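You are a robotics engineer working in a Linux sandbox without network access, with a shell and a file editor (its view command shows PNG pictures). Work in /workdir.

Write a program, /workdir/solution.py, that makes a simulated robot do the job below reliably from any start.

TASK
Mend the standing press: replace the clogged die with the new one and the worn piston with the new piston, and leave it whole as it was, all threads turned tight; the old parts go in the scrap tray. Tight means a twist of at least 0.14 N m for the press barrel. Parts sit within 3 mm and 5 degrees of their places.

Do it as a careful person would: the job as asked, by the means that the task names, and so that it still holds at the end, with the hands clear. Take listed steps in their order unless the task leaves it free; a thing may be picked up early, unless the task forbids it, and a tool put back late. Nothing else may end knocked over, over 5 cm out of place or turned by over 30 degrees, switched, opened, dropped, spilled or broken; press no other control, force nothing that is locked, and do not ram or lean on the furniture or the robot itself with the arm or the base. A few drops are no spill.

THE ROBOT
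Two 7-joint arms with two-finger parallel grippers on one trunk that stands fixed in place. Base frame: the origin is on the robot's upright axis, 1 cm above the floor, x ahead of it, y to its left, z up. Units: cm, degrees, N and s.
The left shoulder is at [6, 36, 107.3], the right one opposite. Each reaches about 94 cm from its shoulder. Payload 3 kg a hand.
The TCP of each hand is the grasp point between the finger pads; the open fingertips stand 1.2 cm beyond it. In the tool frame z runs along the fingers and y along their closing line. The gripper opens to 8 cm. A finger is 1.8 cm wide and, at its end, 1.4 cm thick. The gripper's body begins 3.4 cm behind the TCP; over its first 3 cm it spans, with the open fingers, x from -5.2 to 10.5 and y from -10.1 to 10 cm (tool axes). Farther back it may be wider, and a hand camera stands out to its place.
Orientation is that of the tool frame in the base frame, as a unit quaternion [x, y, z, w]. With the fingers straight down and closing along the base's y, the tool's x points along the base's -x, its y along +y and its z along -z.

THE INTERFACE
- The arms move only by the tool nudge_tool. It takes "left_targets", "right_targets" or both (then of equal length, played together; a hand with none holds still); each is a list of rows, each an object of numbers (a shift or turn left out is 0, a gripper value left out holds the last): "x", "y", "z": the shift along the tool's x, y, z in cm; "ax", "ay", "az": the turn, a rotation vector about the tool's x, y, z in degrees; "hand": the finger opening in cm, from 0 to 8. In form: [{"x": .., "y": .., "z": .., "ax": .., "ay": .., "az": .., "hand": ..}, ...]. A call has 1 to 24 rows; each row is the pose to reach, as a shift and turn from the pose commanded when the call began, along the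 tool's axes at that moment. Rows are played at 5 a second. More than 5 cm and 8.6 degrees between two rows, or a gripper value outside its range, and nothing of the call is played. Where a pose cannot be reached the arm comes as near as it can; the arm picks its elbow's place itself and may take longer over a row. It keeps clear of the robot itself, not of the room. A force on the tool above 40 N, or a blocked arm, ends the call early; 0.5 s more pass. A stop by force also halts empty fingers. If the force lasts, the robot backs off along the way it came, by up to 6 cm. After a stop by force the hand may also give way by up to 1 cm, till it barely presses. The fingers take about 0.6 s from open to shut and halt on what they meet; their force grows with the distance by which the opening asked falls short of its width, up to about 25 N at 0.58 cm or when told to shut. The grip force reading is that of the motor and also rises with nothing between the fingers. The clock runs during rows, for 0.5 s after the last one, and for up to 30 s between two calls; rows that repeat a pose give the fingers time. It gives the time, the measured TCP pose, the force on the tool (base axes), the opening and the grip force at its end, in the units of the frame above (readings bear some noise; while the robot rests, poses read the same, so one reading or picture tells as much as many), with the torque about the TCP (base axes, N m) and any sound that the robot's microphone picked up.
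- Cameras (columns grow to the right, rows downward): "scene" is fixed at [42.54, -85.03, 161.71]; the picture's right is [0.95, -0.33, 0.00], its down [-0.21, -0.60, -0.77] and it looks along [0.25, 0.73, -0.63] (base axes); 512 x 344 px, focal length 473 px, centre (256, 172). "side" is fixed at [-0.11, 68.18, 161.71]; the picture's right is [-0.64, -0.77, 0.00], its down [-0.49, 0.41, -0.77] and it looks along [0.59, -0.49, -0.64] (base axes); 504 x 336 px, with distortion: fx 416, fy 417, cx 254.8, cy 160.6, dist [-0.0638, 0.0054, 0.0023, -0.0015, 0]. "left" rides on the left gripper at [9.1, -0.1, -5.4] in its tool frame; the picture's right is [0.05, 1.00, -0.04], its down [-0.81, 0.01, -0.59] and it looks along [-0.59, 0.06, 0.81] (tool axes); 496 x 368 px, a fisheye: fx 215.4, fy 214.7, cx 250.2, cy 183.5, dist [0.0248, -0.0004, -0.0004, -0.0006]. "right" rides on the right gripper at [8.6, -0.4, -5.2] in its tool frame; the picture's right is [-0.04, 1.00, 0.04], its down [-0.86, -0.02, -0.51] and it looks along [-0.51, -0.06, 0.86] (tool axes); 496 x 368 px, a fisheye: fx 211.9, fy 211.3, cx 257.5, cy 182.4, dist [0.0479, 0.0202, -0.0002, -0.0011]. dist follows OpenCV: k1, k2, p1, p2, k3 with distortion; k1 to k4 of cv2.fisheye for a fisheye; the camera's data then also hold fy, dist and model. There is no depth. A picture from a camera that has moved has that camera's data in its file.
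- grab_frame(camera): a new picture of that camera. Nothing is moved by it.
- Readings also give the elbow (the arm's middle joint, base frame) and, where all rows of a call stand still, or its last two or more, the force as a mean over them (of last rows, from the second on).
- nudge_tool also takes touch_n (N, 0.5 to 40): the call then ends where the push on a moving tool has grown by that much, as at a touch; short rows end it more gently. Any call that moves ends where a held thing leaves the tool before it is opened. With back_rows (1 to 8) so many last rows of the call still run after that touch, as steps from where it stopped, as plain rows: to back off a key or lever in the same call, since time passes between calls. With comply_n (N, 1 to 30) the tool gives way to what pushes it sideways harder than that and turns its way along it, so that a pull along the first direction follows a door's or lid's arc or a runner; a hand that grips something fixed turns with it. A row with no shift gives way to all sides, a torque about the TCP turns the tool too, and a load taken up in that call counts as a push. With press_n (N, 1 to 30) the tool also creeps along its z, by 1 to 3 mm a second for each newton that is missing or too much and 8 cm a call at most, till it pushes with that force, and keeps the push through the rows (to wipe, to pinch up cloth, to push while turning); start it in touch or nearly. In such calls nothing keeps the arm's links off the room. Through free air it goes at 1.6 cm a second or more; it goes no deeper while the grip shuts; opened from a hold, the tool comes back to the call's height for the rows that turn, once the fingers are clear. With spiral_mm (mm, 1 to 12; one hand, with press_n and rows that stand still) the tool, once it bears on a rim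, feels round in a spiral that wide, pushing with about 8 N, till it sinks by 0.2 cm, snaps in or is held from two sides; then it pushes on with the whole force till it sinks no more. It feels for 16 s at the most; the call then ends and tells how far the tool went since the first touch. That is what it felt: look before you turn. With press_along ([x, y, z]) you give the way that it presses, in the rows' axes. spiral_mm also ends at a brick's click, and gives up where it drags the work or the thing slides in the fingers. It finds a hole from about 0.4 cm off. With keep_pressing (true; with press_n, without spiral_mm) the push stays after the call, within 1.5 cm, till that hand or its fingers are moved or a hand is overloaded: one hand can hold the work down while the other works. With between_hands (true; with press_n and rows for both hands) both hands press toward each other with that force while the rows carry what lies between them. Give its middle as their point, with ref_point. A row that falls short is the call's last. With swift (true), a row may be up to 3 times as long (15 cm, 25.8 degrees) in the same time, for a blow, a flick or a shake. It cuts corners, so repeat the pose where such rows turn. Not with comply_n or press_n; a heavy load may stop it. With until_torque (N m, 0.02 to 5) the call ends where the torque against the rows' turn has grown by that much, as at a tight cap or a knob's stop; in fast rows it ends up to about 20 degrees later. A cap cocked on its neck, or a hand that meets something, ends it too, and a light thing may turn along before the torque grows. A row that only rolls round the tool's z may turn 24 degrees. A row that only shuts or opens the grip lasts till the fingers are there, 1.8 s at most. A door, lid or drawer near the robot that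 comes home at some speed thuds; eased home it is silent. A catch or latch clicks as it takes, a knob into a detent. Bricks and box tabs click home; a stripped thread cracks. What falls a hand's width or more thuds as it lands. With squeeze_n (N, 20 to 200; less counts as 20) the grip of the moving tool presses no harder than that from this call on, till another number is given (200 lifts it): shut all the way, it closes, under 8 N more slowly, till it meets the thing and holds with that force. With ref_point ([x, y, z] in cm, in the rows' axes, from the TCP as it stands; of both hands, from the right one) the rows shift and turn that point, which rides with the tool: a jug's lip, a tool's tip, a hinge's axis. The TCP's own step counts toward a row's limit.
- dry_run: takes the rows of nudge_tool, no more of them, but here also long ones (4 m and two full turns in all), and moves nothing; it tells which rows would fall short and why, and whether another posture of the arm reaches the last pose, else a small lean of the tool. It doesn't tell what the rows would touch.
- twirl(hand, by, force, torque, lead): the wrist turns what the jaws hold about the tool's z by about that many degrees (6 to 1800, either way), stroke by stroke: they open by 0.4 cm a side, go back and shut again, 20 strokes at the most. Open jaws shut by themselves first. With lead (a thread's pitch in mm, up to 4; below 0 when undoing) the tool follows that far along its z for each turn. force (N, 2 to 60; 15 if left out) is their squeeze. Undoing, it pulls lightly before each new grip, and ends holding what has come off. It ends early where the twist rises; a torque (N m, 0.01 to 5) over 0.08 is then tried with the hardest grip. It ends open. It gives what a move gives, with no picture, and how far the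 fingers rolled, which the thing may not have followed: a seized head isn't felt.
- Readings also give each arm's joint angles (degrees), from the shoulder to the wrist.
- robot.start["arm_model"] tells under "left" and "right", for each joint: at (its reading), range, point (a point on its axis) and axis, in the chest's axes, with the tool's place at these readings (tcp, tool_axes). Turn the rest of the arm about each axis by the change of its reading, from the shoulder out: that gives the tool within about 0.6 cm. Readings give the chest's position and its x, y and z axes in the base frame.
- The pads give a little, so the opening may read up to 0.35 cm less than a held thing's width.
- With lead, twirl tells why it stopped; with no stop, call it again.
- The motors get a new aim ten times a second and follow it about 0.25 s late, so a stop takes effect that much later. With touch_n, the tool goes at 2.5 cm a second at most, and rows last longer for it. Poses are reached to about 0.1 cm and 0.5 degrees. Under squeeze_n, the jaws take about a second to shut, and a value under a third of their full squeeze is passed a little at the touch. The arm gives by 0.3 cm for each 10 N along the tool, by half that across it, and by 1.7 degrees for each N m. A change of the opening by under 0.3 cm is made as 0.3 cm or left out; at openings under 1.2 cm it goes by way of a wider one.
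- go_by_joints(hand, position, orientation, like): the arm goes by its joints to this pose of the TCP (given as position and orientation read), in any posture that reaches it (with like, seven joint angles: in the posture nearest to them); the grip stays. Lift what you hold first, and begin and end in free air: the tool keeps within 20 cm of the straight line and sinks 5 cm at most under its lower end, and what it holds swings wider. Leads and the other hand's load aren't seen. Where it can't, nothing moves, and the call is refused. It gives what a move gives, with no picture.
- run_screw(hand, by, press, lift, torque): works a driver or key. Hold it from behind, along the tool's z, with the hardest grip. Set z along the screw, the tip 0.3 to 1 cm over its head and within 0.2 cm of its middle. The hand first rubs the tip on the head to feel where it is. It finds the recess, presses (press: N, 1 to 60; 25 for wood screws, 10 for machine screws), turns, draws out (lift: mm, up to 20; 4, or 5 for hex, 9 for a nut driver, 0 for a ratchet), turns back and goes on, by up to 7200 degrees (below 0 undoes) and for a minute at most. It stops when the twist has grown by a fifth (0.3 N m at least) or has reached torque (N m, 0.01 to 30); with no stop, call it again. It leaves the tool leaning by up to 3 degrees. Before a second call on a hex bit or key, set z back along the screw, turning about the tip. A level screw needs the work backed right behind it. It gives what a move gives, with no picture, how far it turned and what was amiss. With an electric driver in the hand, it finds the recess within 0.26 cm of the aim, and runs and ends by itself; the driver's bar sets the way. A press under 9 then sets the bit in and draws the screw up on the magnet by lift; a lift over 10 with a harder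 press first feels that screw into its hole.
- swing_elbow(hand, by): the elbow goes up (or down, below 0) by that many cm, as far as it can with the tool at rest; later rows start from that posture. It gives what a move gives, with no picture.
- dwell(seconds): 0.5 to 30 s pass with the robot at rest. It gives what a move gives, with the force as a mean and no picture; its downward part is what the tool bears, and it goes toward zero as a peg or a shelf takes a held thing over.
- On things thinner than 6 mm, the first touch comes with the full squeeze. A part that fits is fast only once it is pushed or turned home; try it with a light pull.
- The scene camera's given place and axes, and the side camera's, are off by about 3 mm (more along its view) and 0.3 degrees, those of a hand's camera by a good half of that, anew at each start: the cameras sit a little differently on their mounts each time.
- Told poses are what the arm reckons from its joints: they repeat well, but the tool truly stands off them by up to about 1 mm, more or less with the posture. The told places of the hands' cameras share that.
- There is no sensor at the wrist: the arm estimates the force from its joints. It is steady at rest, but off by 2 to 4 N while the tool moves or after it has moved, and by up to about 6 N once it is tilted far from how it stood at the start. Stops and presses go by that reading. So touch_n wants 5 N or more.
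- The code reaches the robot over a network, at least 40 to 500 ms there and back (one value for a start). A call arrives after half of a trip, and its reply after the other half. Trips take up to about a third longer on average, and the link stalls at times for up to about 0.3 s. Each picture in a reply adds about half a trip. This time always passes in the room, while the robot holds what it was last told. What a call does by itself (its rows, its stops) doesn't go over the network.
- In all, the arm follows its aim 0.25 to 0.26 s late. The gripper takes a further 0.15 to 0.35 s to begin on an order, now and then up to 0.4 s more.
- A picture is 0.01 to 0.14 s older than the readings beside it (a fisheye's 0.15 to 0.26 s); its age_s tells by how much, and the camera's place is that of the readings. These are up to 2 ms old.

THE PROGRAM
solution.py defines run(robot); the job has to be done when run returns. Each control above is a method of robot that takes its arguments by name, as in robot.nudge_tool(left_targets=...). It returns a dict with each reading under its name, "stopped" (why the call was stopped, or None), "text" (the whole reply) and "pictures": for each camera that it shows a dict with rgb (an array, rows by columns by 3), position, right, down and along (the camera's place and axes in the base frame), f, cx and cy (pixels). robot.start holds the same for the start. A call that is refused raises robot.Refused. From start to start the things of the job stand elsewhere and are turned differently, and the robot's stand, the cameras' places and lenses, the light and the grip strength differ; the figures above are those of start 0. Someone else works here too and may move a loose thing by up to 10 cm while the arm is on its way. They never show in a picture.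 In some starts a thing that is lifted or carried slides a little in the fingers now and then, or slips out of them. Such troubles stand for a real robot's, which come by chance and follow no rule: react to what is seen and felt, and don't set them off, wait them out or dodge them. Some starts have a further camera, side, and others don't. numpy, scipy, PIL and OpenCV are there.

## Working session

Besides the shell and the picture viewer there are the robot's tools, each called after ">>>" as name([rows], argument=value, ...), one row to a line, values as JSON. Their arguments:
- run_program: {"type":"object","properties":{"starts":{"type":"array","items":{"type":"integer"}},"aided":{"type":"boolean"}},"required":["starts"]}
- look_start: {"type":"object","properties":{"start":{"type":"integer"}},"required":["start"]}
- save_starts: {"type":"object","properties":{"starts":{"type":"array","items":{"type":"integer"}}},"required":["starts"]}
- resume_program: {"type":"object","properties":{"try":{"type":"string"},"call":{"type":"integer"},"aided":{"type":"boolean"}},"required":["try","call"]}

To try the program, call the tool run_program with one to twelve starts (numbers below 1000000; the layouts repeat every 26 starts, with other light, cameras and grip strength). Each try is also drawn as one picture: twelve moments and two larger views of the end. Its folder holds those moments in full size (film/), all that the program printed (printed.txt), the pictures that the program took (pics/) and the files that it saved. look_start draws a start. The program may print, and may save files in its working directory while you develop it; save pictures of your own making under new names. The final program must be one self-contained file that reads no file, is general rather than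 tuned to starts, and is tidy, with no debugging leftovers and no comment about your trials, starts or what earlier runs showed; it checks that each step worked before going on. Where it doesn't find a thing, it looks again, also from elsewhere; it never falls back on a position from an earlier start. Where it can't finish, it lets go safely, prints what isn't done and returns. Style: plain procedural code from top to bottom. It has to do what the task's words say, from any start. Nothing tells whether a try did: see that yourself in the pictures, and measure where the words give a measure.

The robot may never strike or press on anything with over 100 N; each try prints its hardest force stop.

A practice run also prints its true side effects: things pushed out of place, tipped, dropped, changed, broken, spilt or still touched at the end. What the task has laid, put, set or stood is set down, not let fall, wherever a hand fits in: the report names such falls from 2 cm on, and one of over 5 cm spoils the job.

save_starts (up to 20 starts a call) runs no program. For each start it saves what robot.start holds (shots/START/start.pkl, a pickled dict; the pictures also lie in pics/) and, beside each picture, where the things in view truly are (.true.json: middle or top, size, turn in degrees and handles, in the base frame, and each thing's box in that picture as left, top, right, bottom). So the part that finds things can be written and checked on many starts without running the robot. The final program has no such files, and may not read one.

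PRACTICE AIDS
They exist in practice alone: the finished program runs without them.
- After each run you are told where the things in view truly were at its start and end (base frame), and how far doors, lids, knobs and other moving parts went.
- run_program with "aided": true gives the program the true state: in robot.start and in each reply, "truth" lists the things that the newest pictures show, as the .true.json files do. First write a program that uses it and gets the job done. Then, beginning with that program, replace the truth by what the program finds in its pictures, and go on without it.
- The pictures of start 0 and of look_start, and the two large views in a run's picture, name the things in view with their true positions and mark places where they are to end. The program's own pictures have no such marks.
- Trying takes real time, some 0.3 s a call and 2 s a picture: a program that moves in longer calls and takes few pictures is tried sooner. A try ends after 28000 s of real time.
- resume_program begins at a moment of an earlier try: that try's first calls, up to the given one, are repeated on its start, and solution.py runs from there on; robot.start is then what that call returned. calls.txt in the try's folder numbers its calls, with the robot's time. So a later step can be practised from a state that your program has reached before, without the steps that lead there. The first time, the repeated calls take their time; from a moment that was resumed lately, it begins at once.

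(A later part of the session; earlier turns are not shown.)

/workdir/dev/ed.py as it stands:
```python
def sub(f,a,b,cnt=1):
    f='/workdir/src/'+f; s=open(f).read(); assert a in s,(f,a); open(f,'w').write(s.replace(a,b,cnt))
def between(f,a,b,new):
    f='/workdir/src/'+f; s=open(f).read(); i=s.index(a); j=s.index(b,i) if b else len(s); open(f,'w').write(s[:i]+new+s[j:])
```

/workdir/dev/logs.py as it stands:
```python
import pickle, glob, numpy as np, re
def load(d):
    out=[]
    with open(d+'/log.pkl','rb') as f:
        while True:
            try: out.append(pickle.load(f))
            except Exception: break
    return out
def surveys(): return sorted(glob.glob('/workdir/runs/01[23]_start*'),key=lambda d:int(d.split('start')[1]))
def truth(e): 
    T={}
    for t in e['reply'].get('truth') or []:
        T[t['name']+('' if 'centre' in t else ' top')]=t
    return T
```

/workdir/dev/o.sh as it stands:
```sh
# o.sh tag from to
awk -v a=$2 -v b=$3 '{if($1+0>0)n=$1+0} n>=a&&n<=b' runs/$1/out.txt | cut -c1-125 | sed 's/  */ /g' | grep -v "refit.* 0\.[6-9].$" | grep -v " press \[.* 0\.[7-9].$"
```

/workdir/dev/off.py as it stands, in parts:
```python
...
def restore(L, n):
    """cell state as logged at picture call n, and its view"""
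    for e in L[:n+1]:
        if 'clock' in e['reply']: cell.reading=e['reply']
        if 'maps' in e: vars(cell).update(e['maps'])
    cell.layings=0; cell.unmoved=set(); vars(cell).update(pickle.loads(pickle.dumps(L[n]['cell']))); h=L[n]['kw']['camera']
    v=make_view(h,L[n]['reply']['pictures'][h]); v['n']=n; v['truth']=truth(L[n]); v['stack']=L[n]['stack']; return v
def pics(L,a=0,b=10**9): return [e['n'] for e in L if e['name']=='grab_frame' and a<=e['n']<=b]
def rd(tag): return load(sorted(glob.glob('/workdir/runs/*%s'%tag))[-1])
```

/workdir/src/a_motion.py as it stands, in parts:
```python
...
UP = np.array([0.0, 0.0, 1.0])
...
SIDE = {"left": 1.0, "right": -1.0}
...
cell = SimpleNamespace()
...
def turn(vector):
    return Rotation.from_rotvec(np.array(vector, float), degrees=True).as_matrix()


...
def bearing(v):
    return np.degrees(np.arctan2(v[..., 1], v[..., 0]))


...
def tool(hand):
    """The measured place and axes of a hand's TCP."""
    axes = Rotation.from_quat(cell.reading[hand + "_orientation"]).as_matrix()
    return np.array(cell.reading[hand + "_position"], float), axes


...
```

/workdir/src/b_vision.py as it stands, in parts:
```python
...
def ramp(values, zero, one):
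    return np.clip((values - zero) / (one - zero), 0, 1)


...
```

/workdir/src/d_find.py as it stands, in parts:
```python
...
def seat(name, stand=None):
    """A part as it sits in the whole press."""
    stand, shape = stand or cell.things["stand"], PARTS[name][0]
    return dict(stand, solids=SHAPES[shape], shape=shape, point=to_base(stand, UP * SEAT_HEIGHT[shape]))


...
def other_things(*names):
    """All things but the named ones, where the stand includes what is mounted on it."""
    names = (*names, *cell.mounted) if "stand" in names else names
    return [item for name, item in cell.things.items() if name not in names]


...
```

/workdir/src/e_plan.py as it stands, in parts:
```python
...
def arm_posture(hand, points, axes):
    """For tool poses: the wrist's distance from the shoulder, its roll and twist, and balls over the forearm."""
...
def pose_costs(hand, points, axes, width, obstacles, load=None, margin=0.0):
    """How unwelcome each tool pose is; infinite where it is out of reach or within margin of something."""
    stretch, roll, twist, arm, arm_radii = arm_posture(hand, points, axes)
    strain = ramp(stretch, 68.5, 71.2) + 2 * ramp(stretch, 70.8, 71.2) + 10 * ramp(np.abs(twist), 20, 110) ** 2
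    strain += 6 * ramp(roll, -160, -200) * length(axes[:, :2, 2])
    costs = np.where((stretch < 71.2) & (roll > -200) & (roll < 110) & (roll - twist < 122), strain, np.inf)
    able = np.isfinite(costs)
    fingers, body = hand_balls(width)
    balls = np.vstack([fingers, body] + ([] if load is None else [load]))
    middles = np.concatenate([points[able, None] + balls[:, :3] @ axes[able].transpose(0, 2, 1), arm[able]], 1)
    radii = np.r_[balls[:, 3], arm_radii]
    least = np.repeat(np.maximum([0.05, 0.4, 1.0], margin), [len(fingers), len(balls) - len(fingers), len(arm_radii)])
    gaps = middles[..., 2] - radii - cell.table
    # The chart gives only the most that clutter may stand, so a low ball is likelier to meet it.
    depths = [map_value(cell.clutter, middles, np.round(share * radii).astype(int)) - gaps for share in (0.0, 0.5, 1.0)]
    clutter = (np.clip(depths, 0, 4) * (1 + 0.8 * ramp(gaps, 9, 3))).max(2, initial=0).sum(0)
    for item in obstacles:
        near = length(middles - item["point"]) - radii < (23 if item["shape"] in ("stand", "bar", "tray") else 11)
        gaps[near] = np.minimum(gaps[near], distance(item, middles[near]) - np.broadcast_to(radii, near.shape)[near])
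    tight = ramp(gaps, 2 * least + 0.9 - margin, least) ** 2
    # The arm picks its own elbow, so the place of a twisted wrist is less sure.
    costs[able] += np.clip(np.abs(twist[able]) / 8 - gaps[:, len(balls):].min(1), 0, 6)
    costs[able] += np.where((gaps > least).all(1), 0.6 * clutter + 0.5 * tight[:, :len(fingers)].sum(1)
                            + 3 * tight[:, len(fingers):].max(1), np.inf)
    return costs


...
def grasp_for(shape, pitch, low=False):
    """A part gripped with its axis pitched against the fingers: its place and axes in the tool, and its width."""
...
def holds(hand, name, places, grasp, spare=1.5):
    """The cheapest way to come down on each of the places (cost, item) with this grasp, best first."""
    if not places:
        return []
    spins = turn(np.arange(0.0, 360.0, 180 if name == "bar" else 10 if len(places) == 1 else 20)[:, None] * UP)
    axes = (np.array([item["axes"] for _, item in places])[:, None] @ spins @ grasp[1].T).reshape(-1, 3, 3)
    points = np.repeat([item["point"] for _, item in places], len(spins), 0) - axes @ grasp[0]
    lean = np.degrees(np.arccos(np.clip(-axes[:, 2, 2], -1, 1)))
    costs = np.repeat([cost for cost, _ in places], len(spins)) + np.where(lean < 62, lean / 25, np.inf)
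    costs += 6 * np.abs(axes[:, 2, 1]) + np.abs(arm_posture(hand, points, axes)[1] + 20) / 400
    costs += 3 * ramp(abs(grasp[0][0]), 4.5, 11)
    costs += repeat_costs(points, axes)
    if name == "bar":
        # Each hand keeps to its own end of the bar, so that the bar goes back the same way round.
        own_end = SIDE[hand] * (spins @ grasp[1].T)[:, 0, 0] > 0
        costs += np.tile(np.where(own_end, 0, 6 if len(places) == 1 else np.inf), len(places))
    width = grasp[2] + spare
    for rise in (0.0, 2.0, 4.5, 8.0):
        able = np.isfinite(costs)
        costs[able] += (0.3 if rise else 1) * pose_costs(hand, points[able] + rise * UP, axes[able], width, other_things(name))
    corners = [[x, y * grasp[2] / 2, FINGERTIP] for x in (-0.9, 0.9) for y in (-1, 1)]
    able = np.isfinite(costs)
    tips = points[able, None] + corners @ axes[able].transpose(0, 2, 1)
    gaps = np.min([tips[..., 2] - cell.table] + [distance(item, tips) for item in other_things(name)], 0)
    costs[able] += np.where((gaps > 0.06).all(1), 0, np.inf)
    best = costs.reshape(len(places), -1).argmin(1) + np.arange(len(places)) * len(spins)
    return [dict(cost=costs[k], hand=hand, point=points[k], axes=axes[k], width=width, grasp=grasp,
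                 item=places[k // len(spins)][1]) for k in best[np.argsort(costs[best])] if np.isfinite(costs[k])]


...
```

```bash
cd /workdir && cat src/a_motion.py src/f_watch.py; cat dev/t_bar.py; cat dev/off.py; cat mk.sh
```

```text
"""Mend the standing press: a new die and a new piston go in, the old ones go in the scrap tray.

Lengths are in cm and angles in degrees. Every thing is a few boxes and cylinders whose edges are
fitted to the hand cameras' pictures; every fit of one part in another is checked by touch.
"""
import itertools
from types import SimpleNamespace

import cv2
import numpy as np
from scipy import ndimage
from scipy.spatial.transform import Rotation

UP = np.array([0.0, 0.0, 1.0])
SHOULDER = {"left": np.array([6.0, 36.0, 107.3]), "right": np.array([6.0, -36.0, 107.3])}
SIDE = {"left": 1.0, "right": -1.0}
OTHER = {"left": "right", "right": "left"}
FINGERTIP = 1.22
HARDEST = 200

cell = SimpleNamespace()


class Stuck(Exception):
    """A step of the job cannot be done."""


class Mishap(Exception):
    """One try at a step went wrong."""


# ---------------------------------------------------------------- geometry

def unit(v):
    return v / (np.linalg.norm(v, axis=-1, keepdims=True) + 1e-12)


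def length(v):
    return np.linalg.norm(v, axis=-1)


def wrap(angle, low=-180.0):
    return (angle - low) % 360.0 + low


def turn(vector):
    return Rotation.from_rotvec(np.array(vector, float), degrees=True).as_matrix()


def turn_vector(axes):
    return Rotation.from_matrix(axes).as_rotvec(degrees=True)


def swing(a, b):
    """The rotation vector that takes direction a to direction b the short way."""
    normal = np.cross(a, b)
    return unit(normal) * np.degrees(np.arctan2(length(normal), a @ b))


def same_way(axes, other):
    """The axes, turned half round their z if need be, so that their x runs like the other's."""
    return axes @ turn(UP * 180 * (axes[:, 0] @ other[:, 0] < 0))


def heading(yaw):
    return np.array([np.cos(np.radians(yaw)), np.sin(np.radians(yaw)), 0.0])


def bearing(v):
    return np.degrees(np.arctan2(v[..., 1], v[..., 0]))


def at_height(point, z):
    return np.array([point[0], point[1], z])


def facing(yaw, lean=(0.0, 0.0, 0.0)):
    """Tool axes with the fingers down and the camera looking along yaw, then tipped by lean."""
    return turn(lean) @ turn(UP * yaw) @ np.diag([-1.0, 1.0, -1.0])


def wrist_yaw(hand, point, axes):
    """The tool's yaw against the way out from the shoulder, counted within the wrist's range."""
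    across, along = axes[..., 0], axes[..., 2]
    yaw = bearing(-across - along * across[..., 2:] / (1 - along[..., 2:]))
    return wrap(SIDE[hand] * (yaw - bearing(point - SHOULDER[hand])), -225.0)


def yaw_and_lean(hand, point, axes):
    """The inverse of facing."""
    return bearing(point - SHOULDER[hand]) + SIDE[hand] * wrist_yaw(hand, point, axes), swing(-UP, axes[:, 2])


# ---------------------------------------------------------------- arm motion

def tool(hand):
    """The measured place and axes of a hand's TCP."""
    axes = Rotation.from_quat(cell.reading[hand + "_orientation"]).as_matrix()
    return np.array(cell.reading[hand + "_position"], float), axes


def opening(hand):
    return cell.reading[hand + "_gripper_width"]


def call_rows(hand, poses):
    """Base-frame poses as the rows of one call."""
    start, start_axes = cell.aim[hand]
    rows = [np.r_[(point - start) @ start_axes, turn_vector(start_axes.T @ axes)] for point, axes in poses]
    return {hand + "_targets": [dict(zip(("x", "y", "z", "ax", "ay", "az"), row.round(4).tolist())) for row in rows]}


def play(hand, poses, **options):
    """Play base-frame poses as one call and keep track of the commanded pose. Gives the stop."""
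    cell.reading = cell.robot.nudge_tool(**call_rows(hand, poses), **options)
    point, axes = tool(hand)
    miss, twist = poses[-1][0] - point, turn_vector(poses[-1][1] @ axes.T)
    if cell.reading["stopped"] or length(miss) > 0.25 or length(twist) > 1.2:
        cell.aim[hand] = point, axes
    else:
        cell.aim[hand] = point + 0.5 * miss, turn(0.5 * twist) @ axes
    return cell.reading["stopped"]


def line(hand, start, end, step, spin=7.0):
    """Poses from one pose to another, turning the way the wrist can."""
    yaw_a, lean_a = yaw_and_lean(hand, *start)
    yaw_b, lean_b = yaw_and_lean(hand, *end)
    angle = np.hypot(yaw_b - yaw_a, 1.3 * length(lean_b - lean_a))
    count = int(max(1, np.ceil(length(end[0] - start[0]) / step), np.ceil(angle / spin)))
    return [(start[0] + t * (end[0] - start[0]),
             facing(yaw_a + t * (yaw_b - yaw_a), lean_a + t * (lean_b - lean_a)))
            for t in np.arange(1, count + 1) / count]


def move(hand, point, axes=None, step=3.0, **options):
    """Go straight to a pose. Gives None on arrival, else why the tool stopped."""
    axes = cell.aim[hand][1] if axes is None else axes
    while True:
        poses = line(hand, cell.aim[hand], (point, axes), step)
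        stop = play(hand, poses[:24], **options)
        if not stop and length(tool(hand)[0] - poses[:24][-1][0]) > 1.0:
            stop = "the arm fell short"
        if stop or len(poses) <= 24:
            return stop


def settle(hand, point, axes, within=0.035):
    """Trim the pose until the readings agree with it."""
    for _ in range(4):
        here, here_axes = tool(hand)
        if length((here - point) * [1, 1, 0.5]) < within and length(turn_vector(axes @ here_axes.T)) < 7 * within:
            return
        play(hand, [(point, axes)])


def grip(hand, width, squeeze=HARDEST):
    """Drive the fingers to an opening and give the opening that they reach."""
    cell.reading = cell.robot.nudge_tool(**{hand + "_targets": [{"hand": float(width)}] * 2}, squeeze_n=squeeze)
    return opening(hand)



# ---------------------------------------------------------------- getting about and keeping watch

def fly(hand, point, axes):
    """Go up, across and down to a pose, clear of all that is known."""
    start, start_axes = cell.aim[hand]
    z = cruise_height(hand, (start, start_axes), (point, axes))
    legs = (at_height(start, max(z, start[2])), start_axes), (at_height(point, max(z, point[2])), axes), (point, axes)
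    for leg in legs:
        if length(leg[0] - cell.aim[hand][0]) > 0.2 or not np.allclose(leg[1], cell.aim[hand][1], atol=0.02):
            stop = move(hand, *leg)
            if stop and (cell.reading["stopped"] or leg is legs[-1]):
                raise Mishap(f"the {hand} hand stopped on its way ({stop})")


def park(hand):
    point = np.array([44.0, 44.0 * SIDE[hand], 106.0])
    if length(tool(hand)[0] - point) > 2:
        fly(hand, point, facing(0))


def travel(hand, point, axes):
    """Take a hand to a pose, with the other one out of its way."""
    park(OTHER[hand])
    fly(hand, point, axes)


def rise(hand, by):
    return move(hand, cell.aim[hand][0] + UP * by, step=0.7)


def lower(hand, point, axes, beyond=0.5):
    """Come down on a pose till something is touched. Gives how far above the pose that was."""
    if tool(hand)[0][2] < point[2] + 0.8 or not move(hand, point + 0.45 * UP, axes, step=0.22, touch_n=7):
        move(hand, point - beyond * UP, axes, step=0.08, touch_n=6)
    return tool(hand)[0][2] - point[2]


def feel(hand, point):
    """Touch a top with the shut fingers. Gives how far above the point it lies."""
    pose = point + UP * FINGERTIP, facing(bearing(cell.things["stand"]["axes"][:, 0]) - 45)
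    travel(hand, pose[0] + 2.5 * UP, pose[1])
    grip(hand, 0)
    height = lower(hand, *pose, beyond=1.5)
    if height > 0.35:
        rise(hand, 0.5)
        height += lower(hand, pose[0] + height * UP, pose[1])
    rise(hand, 2.5)
    return height


def look_from(hand, point, roll):
    """A view with the fingers down at a point, or as near to it as the arm reaches."""
    outward = at_height(point - SHOULDER[hand], 0)
    travel(hand, point - unit(outward) * max(0, length(outward) - 75), facing(bearing(outward) + SIDE[hand] * roll))
    return look(hand)


def press_parts():
    return [cell.things[name] for name in ("stand", *cell.mounted)]


def place_press(stand):
    cell.things["stand"], cell.table, cell.scale = stand, stand["point"][2], stand["scale"]
    cell.things.update({name: seat(name) for name in cell.mounted})


def refit_press(views):
    """Follow small shifts and turns of the press. Tells whether the views show it about where it was."""
    items, share = press_parts(), 0.0
    across = [(0, y, yaw) for yaw in sorted(range(-21, 22, 3), key=abs) for y in (0, -0.6, 0.6)]
    # Most edges run along the press and match even when it has slid that way, so that way is always searched.
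    along = [(x, 0, 0) for x in np.arange(-2, 2.1, 0.4)]
    for trials, enough in ((across, 0.65), (along, 1.0)):
        for parts in [shifted(items, items[0]["axes"] @ [x, y, 0], UP * yaw) for x, y, yaw in trials]:
            found = fit(lambda n: shifted(parts, [n[0], n[1], 0], UP * n[2]), [0.4, 0.4, 2], views,
                        other_things("stand"), (8, 5, 3, 2, 2), 0.4)
            items, share = max((items, share), found, key=lambda pair: pair[1])
            if share > enough:
                break
    if share > 0.55:
        place_press(items[0])
    return share > 0.55


def refit(name, views):
    """Follow small shifts of a loose thing. Tells whether the views show it about where it was."""
    item = cell.things[name]
    if name == "tray":
        walls = to_base(item, [middle + t * half * (half == half.max()) + half * UP / 2
                               for _, middle, half in item["solids"][1:] for t in np.linspace(-0.7, 0.7, 9)])
        shown, dark = (seen_at(views, images, walls, other_things(name), 0.01).sum() for images in (
            [view["clear"] for view in views], [ndimage.maximum_filter(dark_walls(view), 15) for view in views]))
        return dark > 0.35 * shown - 1
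    item, match = judge(name, item, views, [0.5, 0.5, 1e-4, 1e-4, 1e-4, 4], (8, 5, 3, 2))
    if match > 0.42:
        cell.things[name] = item
    return match > 0.42


def shows(view, name):
    """Whether a view ought to show most of a thing, from near by."""
    item = cell.things[name]
    points = to_base(item, outline(item, view["eye"], 1.0)[0])
    return length(item["point"] - view["tool"][0]) < 20 and \
        seen_at([view], [view["clear"]], points, other_things(name), 0.01).mean() > 0.7


def review(view, *targets):
    """Check in a view that the targets and the things round them are still in their places."""
    targets, missing = ["stand" if name in cell.mounted else name for name in targets], set()
    for name in list(cell.things):
        if name not in (*cell.mounted, carried(view["hand"])) and (name in targets or shows(view, name)):
            before = dict(cell.things)
            if not (refit_press([view]) if name == "stand" else refit(name, [view])):
                missing.add(name)
            if name not in targets:
                cell.things = before
    # A thing that a search has found unmoved is only hard to see from here.
    cell.lost += sorted(missing - cell.unmoved)
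    if cell.lost:
        raise Mishap("not seen in place: " + ", ".join(cell.lost))
    cell.unmoved -= missing


def views_round(target, count, height):
    """Views of a point from several sides."""
    hand = cell.held["hand"] if cell.held else nearer_hand(target + [0, 8, 0])
    if not cell.held and opening(hand) < 7:
        grip(hand, 8)
    views = []
    for pose in outlooks(hand, target, count, height):
        travel(hand, *pose)
        views.append(look(hand))
    return views


def record(name, item):
    """Take a thing's new place for true."""
    if name in ("bar", "stand"):
        item = dict(item, axes=same_way(item["axes"], cell.things[name]["axes"]))
    if name in cell.mounted and length(item["point"] - seat(name)["point"]) > 1:
        cell.mounted.remove(name)
    cell.things[name] = item
    place_press(cell.things["stand"])


def study(name, guess):
    """Find a thing's pose from close by a guess at it. Tells whether it is there."""
    before = dict(cell.things), list(cell.mounted)
    record(name, guess)
    views = views_round(guess["point"], 3, 24 if name == "stand" else np.clip(guess["point"][2] - cell.table + 9, 13, 26))
    item, match = locate(name, views, guess["point"], 14 if name in ("bar", "stand") else 6)
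    if name not in GROUNDED:
        item, match = max((item, match), rest(name, *judge(name, guess, views, [1, 1, 1, 10, 10, 10]), views),
                          key=lambda pair: pair[1])
    cell.things, cell.mounted = before
    if match < {"bar": 0.66, "stand": 0.4}.get(name, 0.52):
        return False
    record(name, item)
    return name != "stand" or refit_press(views)


def seek(name):
    """Look for a thing round its last place, then over the rest of the table."""
    stand = cell.things["stand"]
    last = cell.things.get(name, stand)["point"]
    for target in [last] + [to_base(stand, [x, -8, 0]) for x in (22, -22, 0, 42, -42)]:
        views = views_round(at_height(target, cell.table), 3, 26 if "stand" in cell.lost else 20)
        if name == "tray":
            tray = find_tray(views)
            if tray:
                return record(name, tray)
        else:
            item, match = locate(name, views, target, 26)
            if match > 0.35 and study(name, item):
                return
    if name != "block":
        raise Stuck(f"the {name} is nowhere to be seen")
    cell.things.pop(name, None)


def first_sight():
    """Find the press roughly, from high above the table. Gives the views."""
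    views = [make_view(hand, cell.reading["pictures"][hand]) for hand in SIDE if cell.reading is cell.robot.start]
    for x, y, yaw in ((62, 20, 0), (70, 30, 60), (66, 20, -30)):
        for hand in sorted(SIDE, key=lambda hand: SIDE[hand] * tool(hand)[0][1]):
            move(hand, np.array([x, 4 + SIDE[hand] * y, 110.0]), facing(-SIDE[hand] * yaw))
            views.append(look(hand))
        stand = find_press(views)
        if stand:
            place_press(stand)
            return views
    raise Stuck("the press is nowhere to be seen")


def true_up(views, spread, trim_spread):
    """Fit the press's place, turn and size together with the place of the camera that took the views."""
    parts = press_parts()
    items, share = fit(lambda n: shifted(parts, n[:3], UP * n[3], n[4]), spread, views,
                       reaches=(14, 10, 7, 5, 3, 2, 2), spacing=0.6, trim_spread=trim_spread)
    if share < 0.68:
        raise Mishap("the press doesn't show clearly")
    return items[0]


def survey():
    """Find the press, the tray and the spares, chart the table, and true up both hand cameras."""
    cell.trim = {hand: np.zeros(6) for hand in SIDE}
    high = [view for view in first_sight() if view["hand"] == "left"]
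    stand = cell.things["stand"]
    over = [look_from("left", to_base(stand, z * UP), roll) for z, roll in ((28, 0), (22, 90), (22, 0), (22, -90), (22, -180))]
    beside = [look_from("left", to_base(stand, [22, -8, 22]), roll) for roll in (-90, 0, 90)]
    place_press(true_up(high + over + beside, [1.5, 1.5, 1.5, 4, 0.04], [0.3, 0.3, 0.001, 0.25, 0.25, 0.25]))

    height = feel("left", to_base(cell.things["bar"], 0.7 * UP))
    if abs(height) > 1.2:
        raise Mishap("the bar isn't felt where it is seen")
    cell.trim["left"] = cell.trim["left"] - height * np.eye(6)[2]
    place_press(shifted(press_parts(), height * UP)[0])

    # The two arms reckon their places a little differently, so the press may seem shifted to the right one.
    across = [look_from("right", to_base(stand, [x, -4, z]), roll)
              for x, z, roll in ((-22, 26, 0), (-22, 26, -90), (-6, 23, -150), (-6, 23, -30), (-6, 23, 90))]
    true_up(across, [0.1, 0.1, 1e-4, 1e-4, 1e-6], [0.25] * 6)

    tray = find_tray(across[:2] + over[:2])
    if tray:
        cell.things["tray"] = tray
    map_clutter(over + beside + across)
    for name in ("block", "new piston", "new die", "block"):
        item, match = locate(name, beside + over[-2:], stand["point"], 45)
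        if match > 0.4:
            cell.things[name] = item
    map_clutter(over + beside + across)


def find(name):
    """See a spare from close by, and search for what the survey has missed."""
    if name not in cell.things or name != "tray" and not study(name, cell.things[name]):
        seek(name)
# first transfer of the bar and its way back
exec(open('dev/off.py').read())
import time
name='bar'
for tag in sys.argv[1:]:
    L=rd(tag); P=pics(L); n=[n for n in P if L[n]['stack'][0]=='put_aside'][0]
    restore(L,n); cell.held=None; cell.tried=[]; cell.layings=[]; t=time.time()
    pl=table_places(name)[0]; w=best_transfer(name,pl); put=holds(w['hand'],name,pl,w['grasp'])[0]
    t=time.time()-t
    s0=np.sign(w['axes'][:,0]@cell.things[name]['axes'][:,0]); true=put['axes'][:,0]*s0
    cell.things[name]=put['item']; cell.mounted.remove(name)
    w2=[way for hand in fitters() for way in picks(name,[hand],[grasp_for(name,0)])][0]
    m=holds(w2['hand'],name,[(0,seat(name))],w2['grasp'],1.0)[0]
    ok=np.sign(w2['axes'][:,0]@true)*m['axes'][:,0]@seat(name)['axes'][:,0]>0
    print(tag[-3:],w['hand'][0],'c%.1f'%w['cost'],put['item']['point'][:2].round(),w2['hand'][0],'c%.1f m%.1f'%(w2['cost'],m['cost']),ok,'%.0fs'%t,end=' | ',flush=True)
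import sys, glob; sys.path.insert(0,'/workdir/dev')
from logs import *
for _f in sorted(glob.glob('/workdir/src/*.py')): exec(compile(open(_f).read(), _f, 'exec'))
def reset(L):
    cell.reading=L[0]['reply']; cell.trim={h:np.zeros(6) for h in SIDE}; cell.casts={h:[[0,0]] for h in SIDE}
    T={}
    for e in L[::-1]: T.update(truth(e))
    cell.scale=T['press bar']['size'][0]/27; cell.table=T['press stand']['foot_top_z'][0]
    return T
def views_of(L, sel=None):
    out=[]; k=0
    for e in L:
        r=e['reply']
        if 'clock' in r: cell.reading=r
        for h in SIDE:
            if h in r['pictures']:
                if sel is None or k in sel:
                    v=make_view(h,r['pictures'][h]); v['n']=e['n']; v['truth']=truth(e); v['stack']=e['stack']; out.append(v)
                k+=1
    return out
def true_press(T):
    st=T['press stand']; A=turn(UP*(st['yaw']+180)); p=at_height(st['centre'],st['foot_top_z'][0]); s=cell.scale
    return dict(stand=thing('stand',p,A),bar=thing('bar',p+UP*14.15*s,A),barrel=thing('barrel',p+UP*8.05*s,A),piston=thing('piston',p+UP*9.95*s,A))
def draw(v, items, k=2, spacing=0.4, col=(0,255,0), im=None):
    if im is None: im=cv2.resize(v['rgb'].clip(0,255).astype(np.uint8)[:,:,::-1],None,fx=k,fy=k,interpolation=cv2.INTER_CUBIC).copy()
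    eye=camera(v)[0]
    for it in items:
        P=to_base(it,outline(it,eye,spacing)[0])
        for o in items: P=P[~screened(o,eye,P)]
        for u in project(v,P): cv2.circle(im,(int(round(((u[0]+.5)*k-.5)*16)),int(round(((u[1]+.5)*k-.5)*16))),10,col,-1,cv2.LINE_AA,4)
    return im
def sheet(ims, cols, out='/workdir/v/a.png'):
    H=max(i.shape[0] for i in ims); W=max(i.shape[1] for i in ims); M=np.zeros((-(-len(ims)//cols)*H,cols*W,3),np.uint8)
    for k,i in enumerate(ims):
        if i.ndim==2: i=np.repeat((i.clip(0,1)*255).astype(np.uint8)[...,None],3,2)
        r,c=divmod(k,cols); M[r*H:r*H+i.shape[0],c*W:c*W+i.shape[1]]=i
    cv2.imwrite(out,M)
def label(im,t):
    im=np.ascontiguousarray(im); cv2.putText(im,str(t),(2,12),0,.45,(0,255,255),1); return im
def cut(v,im,p,k,r):
    u=(project(v,np.array(p,float))*k).astype(int); im=cv2.copyMakeBorder(im,r,r,r,r,0); u=np.clip(u,0,[im.shape[1]-2*r,im.shape[0]-2*r]); return im[u[1]:u[1]+2*r,u[0]:u[0]+2*r]
np.set_printoptions(precision=2,suppress=True,linewidth=200)
def true_part(t, shape):
    A=np.eye(3)
    if t['tilt']>45: A=None
    return thing(shape,t['centre'],A)
def restore(L, n):
    """cell state as logged at picture call n, and its view"""
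    for e in L[:n+1]:
        if 'clock' in e['reply']: cell.reading=e['reply']
        if 'maps' in e: vars(cell).update(e['maps'])
    cell.layings=0; cell.unmoved=set(); vars(cell).update(pickle.loads(pickle.dumps(L[n]['cell']))); h=L[n]['kw']['camera']
    v=make_view(h,L[n]['reply']['pictures'][h]); v['n']=n; v['truth']=truth(L[n]); v['stack']=L[n]['stack']; return v
def pics(L,a=0,b=10**9): return [e['n'] for e in L if e['name']=='grab_frame' and a<=e['n']<=b]
def rd(tag): return load(sorted(glob.glob('/workdir/runs/*%s'%tag))[-1])
cd /workdir && cat src/*.py dev/wrap.py > solution.py && python -c "import solution"
```

```bash
cd /workdir && ls runs | tail -40 && python dev/t_bar.py start290 && sh dev/o.sh 029_start290 0 40 2>/dev/null | head -40
```

```text
025_start241
025_start242
026_start238
026_start243
026_start244
026_start245
026_start246
026_start247
026_start248
026_start251
026_start254
026_start256
026_start262
026_start264
027_start256
028_start249
028_start250
028_start252
028_start253
028_start255
028_start256
028_start257
028_start258
028_start259
028_start260
028_start261
028_start263
029_start265
029_start266
029_start267
029_start268
029_start269
029_start270
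029_start271
029_start272
029_start273
029_start274
029_start275
029_start290
x63_start63
290 l c3.7 [ 64. -14.] l c1.6 m0.1 True 1s | 1 == survey t0
31 true_up 0.85 {'left': array([ 0.34, 0.11, 0. , -0.05, 0.16, -0.24]), 'right': array([0., 0., 0., 0., 0., 0.])}
35 lower left -> -0.24
36 feel left -> -0.24
```

```bash
cd /workdir && cat > dev/t_bar2.py <<'E'
exec(open('dev/off.py').read())
L=rd(sys.argv[1]); P=pics(L)
ns=[n for n in P if L[n]['stack'][0]=='install']
print([(n,L[n]['stack'][:3]) for n in ns][-14:])
n=[n for n in ns if 'reach_for' in L[n]['stack']][-1]
restore(L,n); cell.held=None; cell.tried=[]; cell.layings=[]
bar=cell.things['bar']; print(bar['point'],bearing(bar['axes'][:,0]), cell.things['stand']['point'], bearing(cell.things['stand']['axes'][:,0]), cell.mounted)
for k,v in cell.things.items(): print(k,v['point'])
g=grasp_for('bar',0)
for spin in (0,180):
    axes=(bar['axes']@turn(UP*spin)@g[1].T)[None]; pts=bar['point']-axes@g[0]
    for spare in (2.2,1.5,1.1):
        print(spin,spare,pts,[float(pose_costs('left',pts+r*UP,axes,g[2]+spare,other_things('bar'))[0].round(2)) for r in (0,2,4.5,8)], [a.round(1) for a in arm_posture('left',pts,axes)[:3]])
        for o in cell.things:
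            if o!='bar': print('   ',o,pose_costs('left',pts,axes,g[2]+spare,[cell.things[o]]),end='')
        print()
E
python dev/t_bar2.py start290
```

```text
[(480, ['install', 'put_aside', 'transfer']), (493, ['install', 'put_aside', 'transfer']), (496, ['install', 'put_aside', 'transfer']), (500, ['install', 'put_aside', 'transfer']), (508, ['install', 'put_aside', 'transfer']), (513, ['install', 'put_aside', 'transfer']), (520, ['install', 'put_aside', 'transfer']), (528, ['install', 'put_aside', 'transfer']), (532, ['install', 'pick', 'reach_for']), (537, ['install', 'pick', 'note_grasp']), (542, ['install', 'mate', 'look']), (565, ['install', 'pick', 'reach_for']), (570, ['install', 'pick', 'note_grasp']), (576, ['install', 'mate', 'look'])]
[ 64.02 -13.98  74.15] 54.11715395846294 [67.44 14.49 73.46] 83.84066351948194 ['new die', 'barrel', 'new piston']
stand [67.44 14.49 73.46]
bar [ 64.02 -13.98  74.15]
worn piston [ 74.69 -16.76  77.33]
barrel [67.44 14.49 81.34]
clogged die [ 80.71 -20.98  74.55]
tray [ 77.5  -20.5   73.46]
block [80.44 25.64 73.46]
new piston [67.44 14.49 83.2 ]
new die [67.44 14.49 79.09]
0 2.2 [[ 62.12 -16.61  74.9 ]] [1.6, 0.12, 0.0, 0.0] [array([69.1]), array([97.3]), array([0.])]
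    stand [1.6]    worn piston [1.6]    barrel [1.6]    clogged die [1.6]    tray [1.6]    block [1.6]    new piston [1.6]    new die [1.6]
0 1.5 [[ 62.12 -16.61  74.9 ]] [1.6, 0.12, 0.0, 0.0] [array([69.1]), array([97.3]), array([0.])]
    stand [1.6]    worn piston [1.6]    barrel [1.6]    clogged die [1.6]    tray [1.6]    block [1.6]    new piston [1.6]    new die [1.6]
0 1.1 [[ 62.12 -16.61  74.9 ]] [1.6, 0.12, 0.0, 0.0] [array([69.1]), array([97.3]), array([0.])]
    stand [1.6]    worn piston [1.6]    barrel [1.6]    clogged die [1.6]    tray [1.6]    block [1.6]    new piston [1.6]    new die [1.6]
180 2.2 [[ 65.93 -11.35  74.9 ]] [inf, inf, 0.0, 0.0] [array([68.6]), array([-87.6]), array([0.])]
    stand [1.4]    worn piston [inf]    barrel [1.4]    clogged die [1.4]    tray [1.49]    block [1.4]    new piston [1.4]    new die [1.4]
180 1.5 [[ 65.93 -11.35  74.9 ]] [inf, inf, 0.0, 0.0] [array([68.6]), array([-87.6]), array([0.])]
    stand [1.4]    worn piston [inf]    barrel [1.4]    clogged die [1.4]    tray [1.4]    block [1.4]    new piston [1.4]    new die [1.4]
180 1.1 [[ 65.93 -11.35  74.9 ]] [inf, inf, 0.0, 0.0] [array([68.6]), array([-87.6]), array([0.])]
    stand [1.4]    worn piston [inf]    barrel [1.4]    clogged die [1.4]    tray [1.4]    block [1.4]    new piston [1.4]    new die [1.4]
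```

```bash
cd /workdir && python - <<'E'
exec(open('/workdir/dev/ed.py').read())
sub('src/e_plan.py','''        # Each hand keeps to its own end of the bar, so that the bar goes back the same way round.
        own_end = SIDE[hand] * (spins @ grasp[1].T)[:, 0, 0] > 0
        costs += np.tile(np.where(own_end, 0, 6 if len(places) == 1 else np.inf), len(places))
''','''        # The bar is to go back the same way round, which is easiest if each hand takes it by its own end.
        turned = spins if cell.held and grasp is cell.held["grasp"] else SIDE[hand] * spins @ grasp[1].T
        costs += np.tile(np.where(turned[:, 0, 0] > 0, 0, 6 if len(places) == 1 else np.inf), len(places))
''')
sub('src/e_plan.py',' + 2 * ramp(stretch, 70.8, 71.2)','')
E
cat > dev/t_bar3.py <<'E'
exec(open('dev/off.py').read())
for tag in sys.argv[1:]:
    L=rd(tag); P=pics(L)
    ns=[n for n in P if L[n]['stack'][:2]==['install','mate'] and L[n]['cell']['held']['name']=='bar']
    if not ns: continue
    restore(L,ns[0]); cell.tried=[]; cell.layings=[]
    h=cell.held['hand']
    m=holds(h,'bar',[(0,seat('bar'))],cell.held['grasp'],1.0)[0]
    print(tag,h,'%.1f'%m['cost'],m['point'],bearing(m['axes'][:,0]).round(),'was',bearing(tool(h)[1][:,0]).round(), ((m['axes']@cell.held['grasp'][1])[:,0]@seat('bar')['axes'][:,0]).round(2))
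E
python dev/t_bar3.py start290 029_start265 029_start267 029_start268 029_start269 029_start270
```

```text
start290 left 0.2 [67.78 17.68 88.08] 84.0 was 84.0 -1.0
029_start265 left 0.1 [66.68 -6.18 88.4 ] 88.0 was 88.0 1.0
029_start267 left 0.1 [64.54  3.57 88.07] 84.0 was 84.0 1.0
029_start268 left 0.1 [68.78 19.34 88.29] 94.0 was 93.0 1.0
029_start269 left 0.2 [67.69  3.57 89.24] 73.0 was 73.0 1.0
029_start270 left 0.1 [68.6  23.8  88.61] 95.0 was 95.0 1.0Traceback (most recent call last):
  File "<stdin>", line 2, in <module>
  File "<string>", line 2, in sub
FileNotFoundError: [Errno 2] No such file or directory: '/workdir/src/src/e_plan.py'
```

```bash
cd /workdir && python - <<'E'
exec(open('/workdir/dev/ed.py').read())
sub('e_plan.py','''        # Each hand keeps to its own end of the bar, so that the bar goes back the same way round.
        own_end = SIDE[hand] * (spins @ grasp[1].T)[:, 0, 0] > 0
        costs += np.tile(np.where(own_end, 0, 6 if len(places) == 1 else np.inf), len(places))
''','''        # The bar is to go back the same way round, which is easiest if each hand takes it by its own end.
        turned = spins if cell.held and grasp is cell.held["grasp"] else SIDE[hand] * spins @ grasp[1].T
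        costs += np.tile(np.where(turned[:, 0, 0] > 0, 0, 6 if len(places) == 1 else np.inf), len(places))
''')
sub('e_plan.py',' + 2 * ramp(stretch, 70.8, 71.2)','')
E
python dev/t_bar3.py start290 029_start265 029_start267 029_start268 029_start269 029_start270; python dev/t_bar.py start290 029_start265 029_start267 029_start268 029_start269 029_start270
```

```text
start290 left 0.3 [67.09 11.3  88.08] -96.0 was 84.0 1.0
029_start265 left 0.1 [66.68 -6.18 88.4 ] 88.0 was 88.0 1.0
029_start267 left 0.1 [64.54  3.57 88.07] 84.0 was 84.0 1.0
029_start268 left 0.1 [68.78 19.34 88.29] 94.0 was 93.0 1.0
029_start269 left 0.2 [67.69  3.57 89.24] 73.0 was 73.0 1.0
029_start270 left 0.1 [68.6  23.8  88.61] 95.0 was 95.0 1.0
290 l c3.7 [ 64. -14.] l c1.6 m0.1 True 1s | 265 l c5.8 [62. 12.] l c1.6 m0.1 True 1s | 267 l c6.2 [82. 10.] l c2.9 m0.1 True 1s | 268 l c3.3 [80. 34.] l c1.7 m0.1 True 1s | 269 l c6.3 [64. 18.] l c1.3 m0.1 True 1s | 270 l c3.6 [84. 24.] l c1.5 m0.1 True 1s | 
```

```bash
cd /workdir && sh mk.sh && wc -l solution.py && df -h /workdir | tail -1
```

```text
1998 solution.py
/dev/vda        252G   14G   68G  17% /
```

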